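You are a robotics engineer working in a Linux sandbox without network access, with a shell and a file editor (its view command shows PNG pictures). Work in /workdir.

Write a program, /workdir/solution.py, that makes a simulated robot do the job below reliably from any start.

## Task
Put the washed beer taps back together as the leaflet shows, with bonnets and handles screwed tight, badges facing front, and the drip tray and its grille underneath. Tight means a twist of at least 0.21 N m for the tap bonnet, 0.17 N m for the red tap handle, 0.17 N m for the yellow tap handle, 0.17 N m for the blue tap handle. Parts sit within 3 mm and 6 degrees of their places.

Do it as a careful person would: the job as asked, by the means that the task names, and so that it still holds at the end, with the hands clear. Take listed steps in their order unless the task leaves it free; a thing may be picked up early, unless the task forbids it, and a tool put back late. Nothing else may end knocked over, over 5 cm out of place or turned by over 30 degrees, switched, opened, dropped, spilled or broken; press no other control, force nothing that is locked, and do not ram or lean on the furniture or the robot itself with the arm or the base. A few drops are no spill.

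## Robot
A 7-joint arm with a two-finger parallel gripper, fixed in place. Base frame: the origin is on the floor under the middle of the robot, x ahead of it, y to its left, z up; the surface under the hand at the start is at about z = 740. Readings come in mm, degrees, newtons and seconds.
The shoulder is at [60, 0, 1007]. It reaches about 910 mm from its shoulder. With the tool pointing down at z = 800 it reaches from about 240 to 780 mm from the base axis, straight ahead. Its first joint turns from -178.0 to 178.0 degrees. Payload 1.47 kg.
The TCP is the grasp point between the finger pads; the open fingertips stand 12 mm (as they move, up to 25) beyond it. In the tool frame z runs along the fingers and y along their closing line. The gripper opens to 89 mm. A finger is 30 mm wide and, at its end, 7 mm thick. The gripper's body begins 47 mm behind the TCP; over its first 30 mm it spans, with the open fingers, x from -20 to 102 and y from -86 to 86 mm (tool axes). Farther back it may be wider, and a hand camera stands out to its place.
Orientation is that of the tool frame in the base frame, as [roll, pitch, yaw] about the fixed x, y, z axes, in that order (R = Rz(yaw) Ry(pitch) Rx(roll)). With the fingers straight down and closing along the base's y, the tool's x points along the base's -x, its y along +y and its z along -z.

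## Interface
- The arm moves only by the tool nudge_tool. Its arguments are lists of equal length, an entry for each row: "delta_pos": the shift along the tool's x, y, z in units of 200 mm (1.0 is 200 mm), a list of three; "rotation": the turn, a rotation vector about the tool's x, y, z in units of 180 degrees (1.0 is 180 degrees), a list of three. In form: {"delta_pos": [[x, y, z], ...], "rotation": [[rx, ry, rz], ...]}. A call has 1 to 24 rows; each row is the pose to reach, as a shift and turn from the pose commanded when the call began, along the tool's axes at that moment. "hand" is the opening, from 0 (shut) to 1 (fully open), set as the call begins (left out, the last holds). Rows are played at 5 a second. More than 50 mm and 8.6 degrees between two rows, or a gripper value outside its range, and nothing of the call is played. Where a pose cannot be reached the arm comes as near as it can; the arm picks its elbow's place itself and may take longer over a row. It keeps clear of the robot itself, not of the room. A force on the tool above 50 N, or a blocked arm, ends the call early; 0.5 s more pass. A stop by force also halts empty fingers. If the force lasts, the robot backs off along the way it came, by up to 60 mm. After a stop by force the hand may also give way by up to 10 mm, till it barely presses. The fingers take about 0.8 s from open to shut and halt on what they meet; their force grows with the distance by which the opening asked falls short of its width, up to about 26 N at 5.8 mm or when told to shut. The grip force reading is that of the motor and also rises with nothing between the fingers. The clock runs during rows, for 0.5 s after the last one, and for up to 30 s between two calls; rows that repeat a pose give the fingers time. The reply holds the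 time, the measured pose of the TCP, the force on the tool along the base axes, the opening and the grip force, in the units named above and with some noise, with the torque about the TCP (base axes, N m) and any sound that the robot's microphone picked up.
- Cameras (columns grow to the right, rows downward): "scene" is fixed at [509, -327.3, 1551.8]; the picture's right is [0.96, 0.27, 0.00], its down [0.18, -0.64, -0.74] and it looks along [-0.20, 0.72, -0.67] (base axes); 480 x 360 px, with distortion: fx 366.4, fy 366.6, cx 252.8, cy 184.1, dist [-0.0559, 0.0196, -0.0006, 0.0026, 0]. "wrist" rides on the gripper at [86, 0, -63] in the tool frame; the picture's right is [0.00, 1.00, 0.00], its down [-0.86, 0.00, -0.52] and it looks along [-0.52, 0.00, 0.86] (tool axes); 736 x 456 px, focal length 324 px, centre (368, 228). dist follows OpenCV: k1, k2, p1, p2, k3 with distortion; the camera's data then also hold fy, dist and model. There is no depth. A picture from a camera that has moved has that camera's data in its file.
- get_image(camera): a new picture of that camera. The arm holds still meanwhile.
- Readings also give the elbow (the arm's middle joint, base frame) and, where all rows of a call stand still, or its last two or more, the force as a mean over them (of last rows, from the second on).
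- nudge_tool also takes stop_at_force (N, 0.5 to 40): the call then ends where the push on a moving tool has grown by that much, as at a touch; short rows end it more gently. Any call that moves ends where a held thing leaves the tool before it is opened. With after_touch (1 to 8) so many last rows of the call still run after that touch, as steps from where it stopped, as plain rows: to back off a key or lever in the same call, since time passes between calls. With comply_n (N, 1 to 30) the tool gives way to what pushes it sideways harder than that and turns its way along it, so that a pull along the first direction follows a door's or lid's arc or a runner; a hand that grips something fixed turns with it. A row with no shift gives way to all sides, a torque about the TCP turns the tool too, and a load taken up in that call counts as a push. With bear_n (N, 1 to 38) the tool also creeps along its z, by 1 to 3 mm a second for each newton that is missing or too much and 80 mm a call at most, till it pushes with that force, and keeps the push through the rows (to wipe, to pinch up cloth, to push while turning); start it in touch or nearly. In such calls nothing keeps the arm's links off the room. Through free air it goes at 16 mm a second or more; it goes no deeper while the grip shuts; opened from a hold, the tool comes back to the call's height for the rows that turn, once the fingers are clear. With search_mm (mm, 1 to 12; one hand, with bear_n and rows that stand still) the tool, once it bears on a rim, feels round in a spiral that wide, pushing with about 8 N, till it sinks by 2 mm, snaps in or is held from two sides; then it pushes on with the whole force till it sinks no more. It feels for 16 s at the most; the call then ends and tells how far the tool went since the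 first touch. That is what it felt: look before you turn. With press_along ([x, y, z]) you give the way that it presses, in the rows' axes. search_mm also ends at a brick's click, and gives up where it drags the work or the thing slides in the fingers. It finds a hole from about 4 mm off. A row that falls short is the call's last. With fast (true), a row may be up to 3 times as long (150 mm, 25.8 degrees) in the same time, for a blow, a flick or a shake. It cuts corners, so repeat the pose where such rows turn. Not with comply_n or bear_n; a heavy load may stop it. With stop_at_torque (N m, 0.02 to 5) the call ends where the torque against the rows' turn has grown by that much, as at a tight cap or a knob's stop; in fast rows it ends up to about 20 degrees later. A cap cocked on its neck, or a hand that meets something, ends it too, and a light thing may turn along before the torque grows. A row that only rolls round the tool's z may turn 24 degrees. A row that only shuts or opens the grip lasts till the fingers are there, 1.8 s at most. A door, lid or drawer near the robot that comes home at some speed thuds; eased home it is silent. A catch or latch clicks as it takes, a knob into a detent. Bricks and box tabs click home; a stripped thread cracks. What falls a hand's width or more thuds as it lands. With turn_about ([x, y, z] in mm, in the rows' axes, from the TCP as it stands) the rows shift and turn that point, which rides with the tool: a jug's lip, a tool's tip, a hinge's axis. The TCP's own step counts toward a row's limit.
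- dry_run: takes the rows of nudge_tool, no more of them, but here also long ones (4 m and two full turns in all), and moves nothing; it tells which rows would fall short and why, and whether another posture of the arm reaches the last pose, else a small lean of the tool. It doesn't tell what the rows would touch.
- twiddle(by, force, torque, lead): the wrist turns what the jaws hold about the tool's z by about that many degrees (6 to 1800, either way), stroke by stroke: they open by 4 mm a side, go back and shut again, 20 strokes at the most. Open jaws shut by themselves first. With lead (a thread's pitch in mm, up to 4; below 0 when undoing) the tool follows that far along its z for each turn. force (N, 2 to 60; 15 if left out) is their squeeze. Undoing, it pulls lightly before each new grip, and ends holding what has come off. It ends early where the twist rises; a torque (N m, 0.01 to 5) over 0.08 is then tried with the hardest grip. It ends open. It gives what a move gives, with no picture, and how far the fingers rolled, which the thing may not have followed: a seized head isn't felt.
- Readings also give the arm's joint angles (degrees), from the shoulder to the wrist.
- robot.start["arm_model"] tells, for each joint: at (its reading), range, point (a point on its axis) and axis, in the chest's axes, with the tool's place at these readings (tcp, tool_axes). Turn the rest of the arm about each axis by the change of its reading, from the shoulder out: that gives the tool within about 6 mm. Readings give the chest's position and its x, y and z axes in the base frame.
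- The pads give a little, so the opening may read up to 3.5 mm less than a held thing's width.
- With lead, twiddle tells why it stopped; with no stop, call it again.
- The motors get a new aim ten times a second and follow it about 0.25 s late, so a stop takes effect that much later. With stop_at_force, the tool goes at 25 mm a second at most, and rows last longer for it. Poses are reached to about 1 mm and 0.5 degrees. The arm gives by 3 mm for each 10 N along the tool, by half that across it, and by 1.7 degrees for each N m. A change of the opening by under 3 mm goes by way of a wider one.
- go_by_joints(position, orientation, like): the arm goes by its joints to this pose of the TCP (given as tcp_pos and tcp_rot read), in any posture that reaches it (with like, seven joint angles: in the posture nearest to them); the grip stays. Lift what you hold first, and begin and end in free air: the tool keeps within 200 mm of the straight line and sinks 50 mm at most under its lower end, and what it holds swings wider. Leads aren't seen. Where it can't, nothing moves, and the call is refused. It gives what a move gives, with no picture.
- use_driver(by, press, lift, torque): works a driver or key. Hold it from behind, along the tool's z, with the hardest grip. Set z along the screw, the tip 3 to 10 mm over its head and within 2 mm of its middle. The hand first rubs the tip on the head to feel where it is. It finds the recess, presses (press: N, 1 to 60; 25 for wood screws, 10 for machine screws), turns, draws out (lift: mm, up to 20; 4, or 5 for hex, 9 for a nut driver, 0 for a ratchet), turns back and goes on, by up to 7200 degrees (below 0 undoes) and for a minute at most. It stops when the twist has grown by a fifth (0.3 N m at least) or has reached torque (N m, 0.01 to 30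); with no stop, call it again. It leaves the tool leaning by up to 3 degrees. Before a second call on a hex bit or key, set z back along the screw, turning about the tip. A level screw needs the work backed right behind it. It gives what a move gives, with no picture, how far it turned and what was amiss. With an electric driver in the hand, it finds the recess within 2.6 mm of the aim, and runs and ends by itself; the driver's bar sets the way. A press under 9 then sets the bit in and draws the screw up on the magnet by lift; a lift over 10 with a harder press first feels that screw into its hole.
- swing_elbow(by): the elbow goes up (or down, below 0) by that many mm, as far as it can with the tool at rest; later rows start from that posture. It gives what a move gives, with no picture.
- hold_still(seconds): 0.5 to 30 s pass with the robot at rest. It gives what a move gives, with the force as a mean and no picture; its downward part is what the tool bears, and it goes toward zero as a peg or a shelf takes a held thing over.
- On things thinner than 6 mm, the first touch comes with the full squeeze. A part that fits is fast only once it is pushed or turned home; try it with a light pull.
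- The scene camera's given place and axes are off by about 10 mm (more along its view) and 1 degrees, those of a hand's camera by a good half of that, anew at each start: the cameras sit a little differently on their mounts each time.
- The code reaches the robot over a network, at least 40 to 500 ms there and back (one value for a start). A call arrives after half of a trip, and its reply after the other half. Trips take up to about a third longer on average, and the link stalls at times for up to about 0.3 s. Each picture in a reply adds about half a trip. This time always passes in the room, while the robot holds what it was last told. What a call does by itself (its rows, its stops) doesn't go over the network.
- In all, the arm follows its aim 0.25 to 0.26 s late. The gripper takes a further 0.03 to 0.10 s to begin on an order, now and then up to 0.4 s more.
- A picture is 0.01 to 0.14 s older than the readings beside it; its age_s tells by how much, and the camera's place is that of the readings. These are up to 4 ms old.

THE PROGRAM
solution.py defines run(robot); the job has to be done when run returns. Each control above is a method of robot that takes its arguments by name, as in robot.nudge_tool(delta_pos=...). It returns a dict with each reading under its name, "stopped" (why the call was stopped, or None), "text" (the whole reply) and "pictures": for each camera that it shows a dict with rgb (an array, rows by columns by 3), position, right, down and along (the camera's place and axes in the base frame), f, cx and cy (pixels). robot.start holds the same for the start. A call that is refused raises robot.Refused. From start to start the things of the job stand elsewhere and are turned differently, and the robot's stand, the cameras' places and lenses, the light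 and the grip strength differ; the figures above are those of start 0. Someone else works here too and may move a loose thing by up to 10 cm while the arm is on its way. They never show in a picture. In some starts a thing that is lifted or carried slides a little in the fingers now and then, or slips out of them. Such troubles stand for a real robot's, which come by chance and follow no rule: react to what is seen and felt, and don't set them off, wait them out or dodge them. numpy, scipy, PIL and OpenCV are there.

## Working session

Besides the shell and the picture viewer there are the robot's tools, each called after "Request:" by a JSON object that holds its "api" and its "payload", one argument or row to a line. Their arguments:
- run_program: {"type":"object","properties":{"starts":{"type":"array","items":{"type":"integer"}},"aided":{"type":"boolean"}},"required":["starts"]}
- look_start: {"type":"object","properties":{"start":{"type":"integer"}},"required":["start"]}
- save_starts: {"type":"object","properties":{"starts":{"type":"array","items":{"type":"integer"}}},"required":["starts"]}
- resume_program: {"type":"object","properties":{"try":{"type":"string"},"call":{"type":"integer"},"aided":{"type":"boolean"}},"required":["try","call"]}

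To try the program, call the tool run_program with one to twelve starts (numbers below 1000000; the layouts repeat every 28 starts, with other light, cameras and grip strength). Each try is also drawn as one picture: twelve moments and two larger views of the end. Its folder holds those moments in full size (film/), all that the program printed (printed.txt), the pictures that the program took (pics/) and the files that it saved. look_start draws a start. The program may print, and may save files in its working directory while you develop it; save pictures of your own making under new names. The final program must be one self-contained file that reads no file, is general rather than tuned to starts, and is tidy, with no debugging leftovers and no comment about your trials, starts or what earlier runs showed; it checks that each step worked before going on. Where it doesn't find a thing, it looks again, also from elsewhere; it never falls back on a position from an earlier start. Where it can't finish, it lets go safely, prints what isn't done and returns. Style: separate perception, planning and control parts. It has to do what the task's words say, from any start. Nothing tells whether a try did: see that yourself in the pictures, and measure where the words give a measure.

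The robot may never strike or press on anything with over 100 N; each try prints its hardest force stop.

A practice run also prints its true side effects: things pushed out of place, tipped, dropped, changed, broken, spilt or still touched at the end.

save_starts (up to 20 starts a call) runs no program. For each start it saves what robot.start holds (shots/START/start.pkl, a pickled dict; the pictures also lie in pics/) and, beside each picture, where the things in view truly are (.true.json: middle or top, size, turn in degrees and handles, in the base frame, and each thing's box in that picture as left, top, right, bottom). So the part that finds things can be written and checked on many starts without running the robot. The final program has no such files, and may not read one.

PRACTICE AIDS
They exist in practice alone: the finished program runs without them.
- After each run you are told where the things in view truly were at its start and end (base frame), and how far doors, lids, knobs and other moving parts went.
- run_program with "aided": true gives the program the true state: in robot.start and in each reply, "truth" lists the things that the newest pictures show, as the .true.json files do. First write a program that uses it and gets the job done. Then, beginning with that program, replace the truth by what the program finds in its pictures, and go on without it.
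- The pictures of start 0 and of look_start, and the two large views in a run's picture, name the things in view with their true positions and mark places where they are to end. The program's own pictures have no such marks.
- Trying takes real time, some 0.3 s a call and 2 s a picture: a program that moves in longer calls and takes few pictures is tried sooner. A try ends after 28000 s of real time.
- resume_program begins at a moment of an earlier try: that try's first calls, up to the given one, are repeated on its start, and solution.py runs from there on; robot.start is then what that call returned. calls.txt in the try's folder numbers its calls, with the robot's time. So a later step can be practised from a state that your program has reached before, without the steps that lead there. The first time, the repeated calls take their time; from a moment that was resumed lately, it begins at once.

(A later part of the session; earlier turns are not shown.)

```bash
cd /workdir; cat src/10_head.py src/15_solids.py src/70_arm.py
```

```text
"""Put the washed beer taps back together in the order of their leaflet.

Lengths are in mm, angles in degrees and forces in N. The tower's frame has its origin on the
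column's axis, x towards the back, y to the left as seen from the front, and the base's z.
"""
import time
from contextlib import suppress
from copy import copy
from dataclasses import dataclass, replace
from functools import lru_cache
from heapq import heappop, heappush
from itertools import islice, permutations, product, takewhile

import cv2
import numpy as np
from scipy.optimize import least_squares
from scipy.sparse.csgraph import dijkstra
from scipy.spatial.transform import Rotation

# ======================================================================================
# Shapes of the things (heights are counted from the bench top)
# ======================================================================================

NOMINAL_BENCH_Z = 740.0

PLATE_X, PLATE_Y, PLATE_TOP = (-159.0, 44.0), 130.0, 4.0
RAIL_X, RAIL_Y, RAIL_TOP = (-62.0, -54.0), (110.0, 120.0), 15.0
STUD_X, STUD_RADIUS, STUD_TOP, NECK_TOP = -72.0, 4.75, 258.0, 210.0
SOCKET_HALF, SOCKET_FOOT, SOCKET_TOP = (11.0, 16.0), 212.0, 228.0
BAR_RADIUS, BAR_HALF, BAR_HEIGHT, COLUMN_RADIUS = 27.0, 112.0, 185.0, 27.0
SPOUT_X, SPOUT_HEIGHT = -108.0, 149.0
TAP_Y = {"red": 76.0, "yellow": 0.0, "blue": -76.0}

RINGS, SCREWED, PANS = ("washer", "seal", "collar"), ("bonnet", "handle"), ("tray", "grille")
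COLOURED = ("handle", "badge")
RADIUS = {"washer": 9.5, "seal": 9.5, "collar": 9.5, "bonnet": 15.0, "handle": 12.4, "badge": 29.0}
HEIGHT = {"washer": 10.0, "seal": 8.0, "collar": 12.0, "bonnet": 30.0, "handle": 84.0, "badge": 78.0,
          "tray": 24.0, "grille": 22.0}
SEAT = {"washer": 210.0, "seal": 220.0, "collar": 231.0, "bonnet": 201.0, "handle": 243.0, "badge": 214.0,
        "tray": 5.0, "grille": 19.0}
RACK_TOP, RACK_SEAT, PEG_HEIGHT = {"handle": 14.0, "badge": 20.0}, 6.0, 14.0
BONNET_BORE, FERRULE = 12.0, 16.0
BADGE_CENTRE, BADGE_HALF, BADGE_STEM = 49.0, 6.0, (((4.5, 10.0), (0.0, 12.0)), ((5.5, 14.0), (12.0, 23.0)))
TRAY_HALF, TRAY_WALL, TRAY_X = (45.0, 108.0), 3.0, -106.2
GRILLE_HALF, GRILLE_TOP, FIN_Y, FIN_HALF = (40.5, 103.5), 5.0, 88.5, (22.0, 2.5)
LEAFLET_HALF, LEAFLET_LENGTH, LEAFLET_LEAN, LEAFLET_FOOT = 210.0, 300.0, 30.0, 6.0


# ======================================================================================
# Geometry
# ======================================================================================

UP = np.array([0.0, 0.0, 1.0])
TOOL_DOWN = np.diag([-1.0, 1.0, -1.0])


def unit(v):
    return v / np.linalg.norm(v, axis=-1, keepdims=True)


def wrap(angle, period=360.0):
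    return (angle + period / 2) % period - period / 2


def bearing(v):
    return float(np.degrees(np.arctan2(v[1], v[0])))


def heading(angle):
    return np.array([np.cos(np.radians(angle)), np.sin(np.radians(angle)), 0.0])


def turn_z(angle):
    cosine, sine = np.cos(np.radians(angle)), np.sin(np.radians(angle))
    return np.array([[cosine, -sine, 0.0], [sine, cosine, 0.0], [0.0, 0.0, 1.0]])


def turn_by(vector):
    return Rotation.from_rotvec(vector, degrees=True).as_matrix()


def turn_vector(matrix):
    return Rotation.from_matrix(matrix).as_rotvec(degrees=True)


@dataclass
class Frame:
    """A rigid placement: origin and axes (as columns) in an outer frame."""
    origin: np.ndarray
    axes: np.ndarray

    @classmethod
    def flat(cls, x, y, z, yaw=0.0):
        return cls(np.array([x, y, z], float), turn_z(yaw))

    @property
    def yaw(self):
        return bearing(self.axes[:, 0])

    def outer(self, points):
        return np.asarray(points, float) @ self.axes.T + self.origin

    def inner(self, points):
        return (np.asarray(points, float) - self.origin) @ self.axes

    def inverse(self):
        return Frame(-self.origin @ self.axes, self.axes.T)

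    def __matmul__(self, other):
        return Frame(self.outer(other.origin), self.axes @ other.axes)


@dataclass
class Pose:
    """A tool pose. yaw is the way the hand camera looks and counts whole turns; a pitch above
    zero swings the fingertips that way, a roll above zero swings them to the left. With
    bent_up, the wrist is bent upwards from the forearm."""
    point: np.ndarray
    yaw: float
    pitch: float = 0.0
    roll: float = 0.0
    bent_up: bool = False

    @property
    def axes(self):
        angles = [self.yaw, -self.pitch, self.roll]
        return Rotation.from_euler("ZYX", angles, degrees=True).as_matrix() @ TOOL_DOWN

    @property
    def frame(self):
        return Frame(np.asarray(self.point, float), self.axes)

    @classmethod
    def of(cls, frame, near_yaw, bent_up=False):
        yaw, pitch, roll = Rotation.from_matrix(frame.axes @ TOOL_DOWN).as_euler("ZYX", degrees=True)
        return cls(frame.origin.copy(), near_yaw + wrap(yaw - near_yaw), -pitch, roll, bent_up)

    def shifted(self, shift):
        return replace(self, point=self.point + np.asarray(shift, float))

    def raised(self, by):
        return self.shifted(by * UP)

    def at_height(self, z):
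        return self.raised(z - self.point[2])

    def towards(self, other, share):
        def mix(a, b):
            return a + share * (b - a)
        return Pose(mix(self.point, other.point), mix(self.yaw, other.yaw),
                    mix(self.pitch, other.pitch), mix(self.roll, other.roll), other.bent_up)

    def turned_about(self, point, angle):
        """The pose after a turn about the upright through a point."""
        return replace(self, point=point + turn_z(angle) @ (self.point - point), yaw=self.yaw + angle)


@dataclass
class Solid:
    """A box about its frame's origin, whose edges along z may be rounded up to a cylinder."""
    frame: Frame
    half: np.ndarray
    rounding: float = 0.0

    @classmethod
    def block(cls, x, y, z):
        bounds = np.array([x, y, z], float)
        return cls(Frame(bounds.mean(axis=1), np.eye(3)), np.ptp(bounds, axis=1) / 2)

    @classmethod
    def rod(cls, start, end, radius):
        way = np.subtract(end, start, dtype=float)
        axes = Rotation.align_vectors([way], [UP])[0].as_matrix()
        return cls(Frame(start + way / 2, axes), np.array([radius, radius, np.linalg.norm(way) / 2]), radius)

    def within(self, frame):
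        return replace(self, frame=frame @ self.frame)

    def balls(self, largest):
        """Rows of (x, y, z, radius) that fill the solid."""
        radius = min(largest, self.half.min())
        inset = self.half - radius
        lines = [np.linspace(-side, side, 1 + int(np.ceil(2 * side / max(1.4 * radius, 8.0)))) for side in inset]
        centres = np.stack(np.meshgrid(*lines), axis=-1).reshape(-1, 3)
        if self.rounding:
            reach = np.maximum(np.linalg.norm(centres[:, :2], axis=1, keepdims=True), 1e-9)
            centres[:, :2] *= np.minimum(1.0, inset[0] / reach)
        return np.column_stack([self.frame.outer(centres), np.full(len(centres), radius)])


class Space:
    """Solids, packed for quick distances."""

    def __init__(self, solids):
        self.axes = np.float32([solid.frame.axes for solid in solids])
        self.origins = np.float32([solid.frame.origin for solid in solids])
        self.halves = np.float32([solid.half for solid in solids])
        self.roundings = np.float32([solid.rounding for solid in solids])

    def distance(self, points, limit):
        """From each point to the nearest solid (below zero inside it), up to a limit."""
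        flat = np.float32(points).reshape(-1, 3)
        spans = np.einsum("sij,sj->si", np.abs(self.axes), self.halves) + limit
        near = np.all((self.origins + spans > flat.min(axis=0)) & (self.origins - spans < flat.max(axis=0)), axis=1)
        rounding = self.roundings[near, None]
        beyond = np.abs(self.axes[near].transpose(0, 2, 1) @ (flat.T - self.origins[near, :, None]))
        x, y, z = (beyond - self.halves[near, :, None]).transpose(1, 0, 2)

        def corner(a, b):
            return np.sqrt(np.maximum(a, 0) ** 2 + np.maximum(b, 0) ** 2) + np.minimum(np.maximum(a, b), 0)

        distances = corner(corner(x + rounding, y + rounding) - rounding, z)
        return distances.min(axis=0, initial=limit).reshape(np.shape(points)[:-1])


# ======================================================================================
# Control: the arm
# ======================================================================================

ROW_SHIFT, ROW_TURN, ROW_ROLL, MOST_ROWS = 48.0, 8.2, 22.0, 24


class Trouble(Exception):
    """A step did not go as it should."""


class Slipped(Trouble):
    """What the hand held is no longer in it; tool is where the tool last was with it."""

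    def __init__(self, tool):
        super().__init__("it slipped out of the fingers")
        self.tool = tool


class NoWay(Trouble):
    """No clear way leads to a pose."""


class Strained(Trouble):
    """The arm has got into a posture from which it does not reach."""


class Hopeless(Trouble):
    """Trying again would not help."""


class Drift:
    """Rows count from the pose last commanded, which is only roughly known after a stop.

    This is a Kalman filter for that pose, fed with the readings at the ends of free moves.
    """
    AFTER_STOP, PER_MOVE, READING = (np.diag(np.repeat(spreads, 3)) ** 2 for spreads in ((1.0, 0.2), (0.15, 0.0), (1.0, 0.15)))

    def __init__(self):
        self.doubt = self.AFTER_STOP

    def corrected(self, aim, shift, tool):
        carry = np.eye(6)
        carry[:3, 3:] = np.radians(np.cross(shift, np.eye(3)))
        doubt = carry @ self.doubt @ carry.T + self.PER_MOVE
        gain = doubt @ np.linalg.inv(doubt + self.READING)
        change = gain @ np.append(tool.origin - aim.point, turn_vector(tool.axes @ aim.axes.T))
        self.doubt = doubt - gain @ doubt
        return Pose.of(Frame(aim.point + change[:3], turn_by(change[3:]) @ aim.axes), aim.yaw, aim.bent_up)


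class Arm:
    """Moves the tool through poses in the base frame and takes pictures."""

    def __init__(self, robot):
        self.robot = robot
        self.mount = Mount()
        self.reading = robot.start
        self.aim, self.drift = Pose.of(self.tool, 0.0), Drift()
        self.load_width = 0.0

    @property
    def tool(self):
        axes = Rotation.from_euler("xyz", self.reading["tcp_rot"], degrees=True).as_matrix()
        return Frame(np.array(self.reading["tcp_pos"], float), axes)

    @property
    def pose(self):
        return Pose.of(self.tool, self.aim.yaw, self.aim.bent_up)

    @property
    def opening(self):
        return float(self.reading["opening"])

    @property
    def force(self):
        return np.array(self.reading["force"], float)

    @property
    def stopped(self):
        """Why the last call ended early, if it did."""
        return self.reading["stopped"] or ""

    def play(self, poses, opening=None, **options):
        """Run one call through these poses; True if it got to their end."""
        start = self.aim.frame
        rows = [start.inverse() @ pose.frame for pose in poses]
        if opening is not None:
            options["hand"] = float(np.clip(opening / FULL_OPENING, 0.0, 1.0))
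        reply = self.robot.nudge_tool(delta_pos=[(row.origin / 200).tolist() for row in rows],
                                      rotation=[(turn_vector(row.axes) / 180).tolist() for row in rows],
                                      **options)
        self.reading, self.aim = reply, poses[-1]
        done = not self.stopped and "out of reach" not in reply["text"]
        return self.check(done, start)

    def check(self, arrived, start):
        """Take note of where a call has left the tool, and of whether its load is still there."""
        if not arrived:
            self.aim, self.drift = self.pose, Drift()
        just_now = "left the tool" in self.stopped
        if just_now or self.load_width and self.opening < self.load_width / 2:
            self.load_width = 0.0
            raise Slipped(self.tool if just_now else start)
        return arrived

    def rows_to(self, start, end, step):
        """Poses on the straight way between two poses, with a soft start and end."""
        shift = np.linalg.norm(end.point - start.point)
        lean = np.hypot(end.pitch - start.pitch, end.roll - start.roll)
        turn = abs(end.yaw - start.yaw)
        upright = max(abs(start.pitch), abs(start.roll), lean, shift) < 0.01
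        length = max(shift / step, turn / ROW_ROLL if upright else (turn + lean) / ROW_TURN)
        ease = [0.3, 0.65] if length > 1.5 and step > 15 else []
        steps = np.array(ease + [1.0] * max(1, int(np.ceil(length - 2 * sum(ease)))) + ease[::-1])
        return [start.towards(end, share) for share in np.cumsum(steps) / steps.sum()]

    def go(self, *waypoints, step=ROW_SHIFT, rest=1, opening=None, **options):
        """Go straight from waypoint to waypoint; True if nothing stopped the tool."""
        rows = []
        for waypoint in waypoints:
            rows += self.rows_to(rows[-1] if rows else self.aim, waypoint, step)
        rows += [waypoints[-1]] * rest
        while rows:
            count = sum(1 for _ in takewhile(lambda row: abs(row.yaw - self.aim.yaw) < 170, rows[:MOST_ROWS]))
            shift = rows[count - 1].point - self.aim.point
            if not self.play(rows[:count], opening, **options):
                return False
            if np.linalg.norm(shift) > 2.0 and np.linalg.norm(self.tool.origin - self.aim.point) < 12.0:
                self.aim = self.drift.corrected(self.aim, shift, self.tool)
            rows, opening = rows[count:], None
        return True

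    def move(self, *waypoints, **options):
        """Like go, for ways that ought to be free."""
        if not self.go(*waypoints, **options):
            miss = np.linalg.norm(self.pose.point - waypoints[-1].point)
            if self.stopped:
                raise Trouble(f"a move was stopped {miss:.0f} mm short: {self.stopped}")
            if miss > 4.0:
                raise Strained(f"a move ended {miss:.0f} mm short")

    def trim(self, goal, axes):
        """Take out, along some axes, the scatter with which a pose was reached; short moves add none."""
        for _ in range(2):
            miss = axes @ ((goal.point - self.tool.origin) @ axes)
            size = np.linalg.norm(miss)
            if size < 0.8 or not self.go(self.aim.shifted(miss * min(1.8 / size, 1.0)), stop_at_force=5):
                return

    def set_opening(self, opening):
        self.play([self.aim] * 2, opening)
        return self.opening

    def raise_elbow(self):
        """Bring the elbow back over the line from the shoulder to the wrist, if it has strayed."""
        side = heading(azimuth(Posture.of(self.aim).wrist) + 90)
        if abs((np.array(self.reading["elbow"]) - SHOULDER) @ side) > 45:
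            self.reading = self.robot.swing_elbow(by=150)

    def jump(self, pose):
        """Go by the joints to a pose in free air."""
        angles = Rotation.from_matrix(pose.axes).as_euler("xyz", degrees=True)
        self.reading = self.robot.go_by_joints(position=pose.point.tolist(), orientation=angles.tolist(),
                                               like=[float(angle) for angle in Posture.of(pose).joints])
        self.aim, self.drift = pose, Drift()
        miss = pose.frame.inverse() @ self.tool
        self.check(np.linalg.norm(miss.origin) < 3.0 and np.linalg.norm(turn_vector(miss.axes)) < 1.5, self.tool)

    def look(self):
        picture = self.robot.get_image(camera="wrist")["pictures"]["wrist"]
        return View(picture, self.tool, self.opening, self.mount)
```

```bash
cd /workdir; cat src/80_fitting.py src/90_run.py src/47_fallen.py
```

```text
# ======================================================================================
# Control: fitting the parts
# ======================================================================================

THREAD_PITCH, THREAD_LENGTH = 1.5, 4.5
TIGHT = {"bonnet": 0.21, "handle": 0.17}
SNUG, MARGIN = 0.12, 0.03
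SLACK = {"badge": 7.5, "bonnet": 4.0, "handle": 4.0, "tray": 4.0, "grille": 4.5}
FUNNEL_HEIGHT, PUSHER_REACH, HOLDER_PLAY = 12.3, 16.5, 2.0


class Fitter:
    """Puts one part in its place, makes it fast, and checks that it is there."""

    def __init__(self, hand, kind, tap):
        self.hand, self.arm, self.scene = hand, hand.arm, hand.scene
        self.kind, self.tap, self.seat = kind, tap, hand.scene.seat(kind, tap)
        self.turned, self.felt_home = 0.0, False

    @property
    def thing(self):
        return self.hand.thing or self.scene.fitted(self.kind, self.tap)

    def place(self):
        """Put the held part on its seat and let go; False if that can't be done the way it is held."""
        hand, kind, thing = self.hand, self.kind, self.thing
        placing = hand.bring(lambda pose: plan_placing(self.scene, thing, self.tap, pose), entry_height(kind))
        if placing is None:
            return False
        height = self.insert(placing.pose)
        self.turned, self.felt_home = 0.0, kind not in SCREWED and abs(height) < 2.5
        if placing.stroke:
            self.stroke(placing.stroke, 15.0, stop_at_torque=SNUG)
        note(self.arm, f"lets go off {(self.arm.pose.point - placing.pose.point) @ self.seat.axes}")
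        hand.release({"tray": 13, "grille": 9}.get(kind, 7))
        thing.frame, thing.fitted_at = self.seat @ Frame.flat(-TRAY_STAGE * (kind == "tray"), 0, 0), self.tap
        return True

    def insert(self, seated):
        """Lower the part till it can be let go; returns how far it is over its seat or its thread."""
        hand, kind = self.hand, self.kind
        if kind == "grille":
            height, level = hand.lower(seated, 4), self.seat.axes[:, :2]
            self.arm.trim(seated.shifted(-HOLDER_PLAY / 2 * (height < SLACK[kind]) * level[:, 0]), level)
            return height
        slack = SLACK.get(kind, STUD_TOP - SEAT[kind] - 8.0)
        if kind == "badge":
            height, slack = hand.feel_in(seated, self.seat, slack, 5, BADGE_NUDGES), FUNNEL_HEIGHT
        else:
            height = hand.feel_in(seated.raised(THREAD_LENGTH * (kind in SCREWED)), self.seat, slack, 8, ROUND_NUDGES)
        if height >= slack:
            raise Trouble("it does not go in")
        if height < -3.5 and kind in SCREWED:
            raise Trouble("it does not meet its thread")
        return height

    def find(self, thing):
        """Search for a lost thing. It counts as put in if it has dropped onto its seat or its thread."""
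        mine = thing.kind == self.kind
        if mine and self.kind in RINGS and np.hypot(*self.seat.inner(thing.middle)[:2]) < 15 and self.feels_seated():
            self.scene.things.append(thing)
        elif self.hand.search(thing, self.seat):
            *aside, height = self.seat.inner(thing.frame.origin)
            note(self.arm, f"found {self.scene.tower.inner(thing.middle)} axis {thing.axis}")
            if not mine or np.hypot(*aside) > 2.0 or abs(height) > 2.5 + THREAD_LENGTH * (self.kind in SCREWED):
                return
        else:
            return
        thing.frame, thing.fitted_at, self.felt_home = self.seat, self.tap, self.kind not in SCREWED

    def finish(self):
        """Bring the part from where it was put to where it has to be, and check that."""
        {"bonnet": self.tighten, "handle": self.tighten, "tray": self.push_home, "grille": self.bed_in}.get(
            self.kind, self.confirm)()

    def shows_seated(self, views):
        found, support = refined(self.thing, views, "z")
        note(self.arm, f"inspect {found.name} {self.seat.inner(found.frame.origin)} support {support:.2f}")
        return support > 0.4 and abs(self.seat.inner(found.frame.origin)[2]) < 2.5

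    def feels_seated(self):
        """Shut the fingers round the stud just over a ring's seat; True if the ring is between them."""
        arm, opening = self.arm, WIDTH[self.kind] + 8
        regrip = plan_regrip(self.scene, self.thing or Thing(self.kind, self.seat), self.tap)
        if regrip is None:
            return False
        self.hand.back_off()
        self.hand.travel(regrip.pose.raised(entry_height(self.kind)), opening)
        width = arm.set_opening(0.0) if self.hand.lower(regrip.pose.raised(1.5), 5, below=0.0) < 3.0 else 0.0
        note(arm, f"inspect by pinch {width:.1f}")
        arm.set_opening(opening)
        self.hand.back_off()
        return abs(width - WIDTH[self.kind]) < 3.0

    def confirm(self):
        """Rise clear of the part. Unless it was felt to arrive on its seat, it has to be found there."""
        arm, kind = self.arm, self.kind
        if np.linalg.norm(arm.aim.point - self.thing.middle) < 50:
            arm.move(arm.aim.raised(55 if kind == "badge" else entry_height(kind)), step=20.0)
        if self.felt_home:
            return
        if not (self.feels_seated() if kind in RINGS else self.shows_seated([arm.look()])
                or self.shows_seated(self.hand.look_at(self.seat.outer(HEIGHT[kind] * UP)))):
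            self.scene.lose(self.thing)
            raise Trouble("it is not in its place")

    def stroke(self, angle, step, **options):
        """Shut the fingers and turn the part clockwise by up to an angle; True if it went all the way."""
        arm, start = self.arm, self.arm.aim
        turns = np.linspace(0, angle, int(np.ceil(angle / step)) + 1)
        rows = [start.turned_about(self.seat.origin, -turn).raised(-THREAD_PITCH * turn / 360) for turn in turns]
        free = arm.play(rows[:1] + rows, 0.0, fast=abs(start.pitch) > 0.1, **options)
        note(arm, f"{self.turned:.0f} + {start.yaw - arm.aim.yaw:.0f} pitch {arm.aim.pitch:.0f}")
        self.turned += start.yaw - arm.aim.yaw
        if abs(arm.opening - WIDTH[self.kind]) > 3.0:
            raise Slipped(arm.tool)
        return free

    def next_stroke(self, strokes, angle, step, **options):
        """Open the fingers, turn them back, and make a stroke."""
        arm = self.arm
        start = strokes.pose.raised(max(THREAD_LENGTH - THREAD_PITCH * self.turned / 360, 0.0))
        back = start.yaw - arm.aim.yaw
        shares = np.linspace(1, 0, int(abs(back) / 21) + 2)[1:]
        rows = [start.turned_about(self.seat.origin, -back * share) for share in shares]
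        if not arm.play([arm.aim] + rows, WIDTH[self.kind] + 8, fast=True):
            raise Trouble("the hand does not turn freely round it")
        return self.stroke(min(angle, strokes.stroke), step, **options)

    def run_down(self, strokes):
        """Turn the part till its twist is over what counts as tight; False if it never gets so."""
        for _ in range(int(1800 / strokes.stroke) + 2):
            if not self.next_stroke(strokes, LONGEST_STROKE, 17.0, stop_at_torque=SNUG):
                self.next_stroke(strokes, 88, 22.0, stop_at_torque=TIGHT[self.kind] + MARGIN)
                if "torque" in self.arm.stopped:
                    return True
        return False

    def tighten(self):
        """A stroke that is stopped springs back, so the last ones are let slip in the pads."""
        arm, kind, thing = self.arm, self.kind, self.thing
        strokes = plan_regrip(self.scene, thing, self.tap)
        if strokes is None:
            raise Hopeless("there is no room to turn it")
        if abs(strokes.pose.pitch - arm.aim.pitch) > 1.5 or np.linalg.norm(strokes.pose.point - arm.aim.point) > 25:
            self.hand.back_off()
            self.hand.travel(strokes.pose.raised(entry_height(kind) + THREAD_LENGTH), WIDTH[kind] + 8)
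            if self.hand.lower(strokes.pose.raised(THREAD_LENGTH), 6, below=0.0) > 3.0:
                raise Trouble("the fingers do not get round it")
        try:
            if not self.run_down(strokes):
                raise Hopeless("it does not get tight")
            self.felt_home = self.turned > 0.85 * 360 * THREAD_LENGTH / THREAD_PITCH
            for _ in range(3):
                spy(arm, kind)
                self.next_stroke(strokes, 66, 22.0)
                if arm.reading["ft_torque"][2] >= TIGHT[kind] + MARGIN:
                    break
        except Slipped:
            self.scene.lose(thing)
            raise
        finally:
            arm.set_opening(WIDTH[kind] + 8)
        spy(arm, kind)
        self.confirm()

    def push_home(self):
        """Push the tray to the back of its holder with the shut fingertips."""
        arm, tower, tray = self.arm, self.scene.tower, self.thing
        self.hand.back_off()
        pusher = plan_pusher(self.scene, tray)
        self.hand.travel(pusher.raised(35), 0.0)
        arm.move(pusher, step=15.0)
        arm.go(pusher.shifted(55 * tower.axes[:, 0]), step=4.0, stop_at_force=8)
        front = tower.inner(arm.pose.point)[0]
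        note(arm, f"pushed {tower.inner(arm.pose.point)}")
        arm.move(pusher, pusher.raised(35), step=15.0)
        short = TRAY_X - TRAY_HALF[0] - PUSHER_REACH - front
        tray.frame = self.seat @ Frame.flat(-short * (abs(short) > 2.0), 0, 0)
        if abs(short) > 2.0:
            raise Trouble("it does not slide home in its holder")

    def touch(self, pose):
        """Lower the open fingers onto the grille on both sides of a fin; returns how high it lies there."""
        arm, hand = self.arm, self.hand
        if np.linalg.norm(pose.point - arm.aim.point) > 40:
            hand.back_off()
            hand.travel(pose.raised(HOVER["grille"]), WIDTH["grille"] + 9)
        else:
            arm.move(arm.aim.raised(7.0), pose.at_height(arm.aim.point[2] + 7.0), step=6.0)
        height = hand.lower(pose, 3)
        note(arm, f"grille end at {height:.1f}")
        return height

    def slide(self, shift):
        """Take the grille by the fin that is between the fingers and move it a little."""
        try:
            if self.arm.set_opening(0.0) > WIDTH["grille"] / 2:
                self.arm.go(self.arm.aim.shifted(shift), step=1.5, stop_at_force=6)
        finally:
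            self.arm.set_opening(WIDTH["grille"] + 9)

    def bed_in(self):
        """Feel how the grille lies, and slide it downhill for as long as an edge rests on the tray's rim."""
        arm, back, pulled = self.arm, self.seat.axes[:, 0], False
        ends = [grip.pose.raised(-TIP_LIFT) for grip in pan_grips(self.thing, arm.aim.pitch if arm.aim.bent_up else -55, False)]
        for _ in range(7):
            ends.sort(key=lambda end: np.linalg.norm(end.point - arm.aim.point))
            heights = [self.touch(end) for end in ends]
            if min(heights) < -2.5 or max(heights) > 15.0:
                break
            if max(heights) < SLACK["grille"]:
                self.hand.back_off()
                return Fitter(self.hand, "tray", self.tap).push_home() if pulled else None
            low, high = (ends[index] for index in np.argsort(heights))
            slope = self.touch(high.shifted(-22 * back)) - self.touch(high)
            across = 2.5 * np.sign(slope) * (abs(slope) > 1.2)
            along = 1.5 * unit(low.point - high.point) * (np.ptp(heights) > 4.0)
            self.slide(across * back + along)
            ends, pulled = [end.shifted(along) for end in ends], pulled or across < 0
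        self.scene.lose(self.thing)
        raise Trouble("it does not lie level in the tray")


# ======================================================================================
# The job
# ======================================================================================

LOWER_PARTS = ("washer", "seal", "bonnet", "collar")
AFTER_BADGES = ([(kind, "blue") for kind in LOWER_PARTS + ("handle",)]
                + [(kind, tap) for tap in ("yellow", "red") for kind in LOWER_PARTS]
                + [("handle", "yellow"), ("handle", "red"), ("tray", "holder"), ("grille", "holder")])
MOST_TRIES = 10


def steps(scene):
    return [("badge", tap) for tap in plan_badges(scene)] + AFTER_BADGES


def do_step(hand, kind, tap):
    """Fit one part; returns None, or why that could not be done."""
    scene, fitter, trouble, reason = hand.scene, Fitter(hand, kind, tap), None, "no grip suits it"
    for _ in range(MOST_TRIES):
        try:
            if trouble:
                hand.recover(trouble, tap)
                trouble = None
            while scene.lost:
                fitter.find(scene.lost[-1])
                scene.lost.pop()
            if not fitter.thing:
                hand.fetch(kind, tap)
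                if not fitter.place():
                    hand.set_down(tap)
                    continue
            fitter.finish()
            return None
        except (Trouble, hand.arm.robot.Refused) as problem:
            trouble, reason = problem, str(problem)
            print(f"Setback with the {kind} ({tap}): {reason}.")
            note(hand.arm, f"TROUBLE {trouble} at {hand.scene.tower.inner(hand.arm.pose.point)}")
            spy(hand.arm, kind)
            if isinstance(trouble, Hopeless):
                break
    hand.let_go(trouble, tap)
    return reason


def do_steps(hand, undone):
    """Do these steps in their order, striking off each that is done and noting the reason if not."""
    blocked = set()
    for kind, tap in list(undone):
        undone[kind, tap] = "a part under it is not in place" if tap in blocked else do_step(hand, kind, tap)
        if undone[kind, tap] is None:
            del undone[kind, tap]
        elif kind != "badge":
            blocked.add(tap)


def run(robot):
    arm = Arm(robot)
    try:
        hand = Hand(arm, first_survey(arm))
        hand.look_elsewhere()
    except (Trouble, robot.Refused) as problem:
        print(f"Nothing is done: {problem}.")
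        return
    undone = dict.fromkeys(steps(hand.scene))
    for _ in range(2):
        do_steps(hand, undone)
    hand.park()
    for (kind, tap), reason in undone.items():
        print(f"Not done: the {kind} ({tap}), because {reason}.")
    if not undone:
        print("All parts are in place, and the bonnets and handles are tight.")
# ======================================================================================
# Perception: things that have fallen
# ======================================================================================


def changes(before, after, wood, plan, height):
    """How much of what two rounds of pictures show at each cell is new, and not bare bench."""
    total, count = 0.0, 0.0
    for view in after:
        earlier = min(before, key=lambda other: np.linalg.norm(other.eye - view.eye))
        (old, seen_old), (new, seen_new) = (plan.draw(one, against_wood(one.smooth, wood), height) for one in (earlier, view))
        seen = seen_old & seen_new
        if np.linalg.norm(earlier.eye - view.eye) < 8.0 and seen.sum() > 100:
            old += np.median((new - old)[seen], axis=0)
            change = np.maximum(np.maximum(new - cv2.dilate(old, None), cv2.erode(old, None) - new), 0)
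            change = ramp(np.linalg.norm(change / np.float32([0.25, 0.12, 0.18]), axis=-1), 0.3, 1.0)
            total = total + seen * cv2.blur(change * ramp(oddness(new), 0.5, 1.0), (7, 7))
            count = count + seen
    return total / (count + 0.7) + np.zeros(plan.local.shape[:2])


def resting_frames(kind):
    """The ways in which a part can rest on a level, with its middle over the origin."""
    if kind in PANS:
        return [Frame.flat(0, 0, 0, yaw) for yaw in range(0, 180, 3)]
    half, thick = HEIGHT[kind] / 2, {"badge": BADGE_HALF, "handle": 10.5}.get(kind, RADIUS[kind])
    tips = {"badge": (90, -90), "handle": (87,)}.get(kind, (90,))
    frames = [Frame.flat(0, 0, thick, yaw) @ Frame(np.zeros(3), turn_by([0, tip, 0])) @ Frame.flat(0, 0, -half)
              for tip in tips for yaw in range(0, 180 if kind in RINGS else 360, 8 if kind == "handle" else 12)]
    ends = {"badge": (), "bonnet": (0, 180)}.get(kind, (0,))
    return frames + [Frame(half * UP, turn_by([tip, 0, 0])) @ Frame.flat(0, 0, -half) for tip in ends]


def find_fallen(thing, views, spot):
    """Likely placements of a part near a spot on the bench, however it lies, each with its support."""
    reach = TRAY_HALF[1] if thing.kind in PANS else HEIGHT[thing.kind] / 2
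    span = 16.0 + 0.6 * reach
    plan, level = Plan(Frame(spot, np.eye(3)), *[(-span - reach - 25, span + reach + 25)] * 2, 1.5), 12.0
    near = np.abs(plan.local).max(axis=-1) < span
    fields = [[cv2.GaussianBlur(layer, (0, 0), 0.7) for layer in edge_field(view, plan, level)] for view in views]
    guesses = []
    for rest, floor in product(resting_frames(thing.kind), (0.0, 5.0, 10.0, 15.0)):
        guess = replace(thing, frame=Frame(spot + floor * UP, np.eye(3)) @ rest)
        votes = []
        for view, field in zip(views, fields):
            outline = guess.shape(guess.frame.inner(view.eye))
            points, ahead = (view.on_level(view.project(guess.frame.outer(outline[:, :3] + step * outline[:, 3:])), spot[2] + level)
                             for step in (0.0, 0.5))
            votes.append(edge_votes(field, plan, np.hstack([(points - spot) * [1, 1, 0], ahead - points])))
        _, score, _, cell = cv2.minMaxLoc(np.where(near, np.mean(votes, axis=0), -1.0))
        guesses.append((score, replace(guess, frame=Frame(plan.point(*cell) - spot, np.eye(3)) @ guess.frame)))
    fits, tried = [], []
    for _, guess in sorted(guesses, key=lambda entry: -entry[0]):
        if len(tried) < 6 and all(np.linalg.norm(turn_vector(guess.frame.axes @ other.T)) > 20 for other in tried):
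            tried.append(guess.frame.axes)
            fits += settled(guess, views)
    return fits


def settled(thing, views):
    """A part fitted as it rests now, and fitted with any tilt, which has to be the clearly better."""
    doubt = 0.05 if thing.kind in COLOURED else 0.12
    tilted, support = refined(thing, views, "xyzabc", (5, 4, 3, 2, 2), thing.pivot)
    return [refined(thing, views, thing.freedom + "z", (5, 4, 3, 2, 2), thing.pivot), (tilted, support - doubt)]


def upper_skin(thing):
    """Points on the side of a part that is turned up, where its colour shows."""
    kind = thing.kind
    if thing.lying:
        return thing.frame.outer(line(0.35 * HEIGHT[kind] * UP, 0.85 * HEIGHT[kind] * UP, 0.5)[:, :3]) + 0.85 * RADIUS[kind] * UP
    return thing.middle + arc(HEIGHT[kind] / 2 * UP, 0.75 * RADIUS[kind])[:, :3]


def face_tones(badge, views, wood):
    """The tones on the side of a badge that is taken for its face; wood's if no view faces that."""
    facing = [view for view in views if unit(badge.frame.inner(view.eye) - BADGE_CENTRE * UP)[0] < -0.3]
    return tones_at(facing, wood, badge.frame.outer(arc((-BADGE_HALF, 0, BADGE_CENTRE), 23.0, plane=(1, 2))[:, :3]))


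def bore_contrast(bonnet, views):
    """How clearly the wide bore shows in a bonnet's foot; middling if no view faces the foot."""
    bore, contrasts = arc((0, 0, 0), BONNET_BORE, spacing=1.0), []
    for view in views:
        if unit(bonnet.frame.inner(view.eye))[2] < -0.3:
            points, tangents = bonnet.frame.outer(bore[:, :3]), bore[:, 3:] @ bonnet.frame.axes.T
            contrasts.append(np.median(nearest_edges(view, points, tangents, 1.5)[2]))
    return np.median(contrasts) if contrasts else 15.0


def recognised(thing, views, wood):
    """A fitted outline turned the way round that the pictures show; None if its colour is wrong."""
    kind = thing.kind
    if kind in PANS:
        return thing
    if kind == "badge":
        sides = [(side, face_tones(side, views, wood)) for side in (thing, thing.reversed)]
        faces = [side for side, tones in sides if paints(tones)[thing.colour] > 0.1]
        backs = [side.reversed for side, tones in sides if tones[0] < -0.55 and greyness(tones) > 0.5]
        edge_on = not thing.lying and not any(tones.any() for _, tones in sides)
        return next(iter(faces + backs), thing if edge_on else None)
    tones = tones_at(views, wood, upper_skin(thing))
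    if kind in RINGS:
        right, reverse = name_ring(tones) == kind and oddness(tones) > 0.6, thing.axis[2] < 0
    elif kind == "bonnet":
        right, reverse = greyness(tones) > 0.5, bore_contrast(thing.reversed, views) > bore_contrast(thing, views)
    else:
        right, reverse = paints(tones)[thing.colour] > 0.1, False
    return (thing.reversed if reverse else thing) if right else None


def over_seat(thing, views, seat):
    """A part on the upright through its seat, at the height that the views bear out best, and its support."""
    top = 14.0 if thing.kind == "badge" else STUD_TOP - SEAT[thing.kind]
    fits = [refined(replace(thing, frame=seat @ Frame.flat(0, 0, rise)), views, "z") for rise in np.arange(0, top + 2, 3.0)]
    return max(fits, key=lambda fit: fit[1] - 0.002 * abs(seat.inner(fit[0].frame.origin)[2]))


def in_fingers(thing, view):
    """Where a held thing is, if it has slid or swung between the pads; None if it has not."""
    tool = view.tool
    closing = tool.axes[:, 1]
    upward = unit(UP - closing[2] * closing)
    pads = Frame(tool.outer((fingertip_depth(view.opening) - 6) * UP), np.column_stack([np.cross(closing, upward), closing, upward]))

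    def moved(slide, swing):
        return pads @ Frame(-slide * UP, turn_by([0, swing, 0])) @ pads.inverse() @ thing.frame

    def rating(change):
        return backing(view, moved(*change), thing.shape) - 0.002 * abs(change[0]) - 0.005 * abs(change[1])

    unmoved = max(rating((slide, 0)) for slide in range(-3, 2))
    if unmoved >= (0.3 if thing.kind == "badge" else 0.5):
        return None
    swings = np.linspace(-1, 1, 13) * (9 if thing.kind == "handle" else 18)
    change = max(product(np.arange(-2.0, min(HEIGHT[thing.kind], 21.0)), swings), key=rating)
    print('      in fingers', change, f'{unmoved:.2f} {rating(change):.2f}')
    return moved(*change) if rating(change) >= max(0.55, unmoved + 0.2) else None
```

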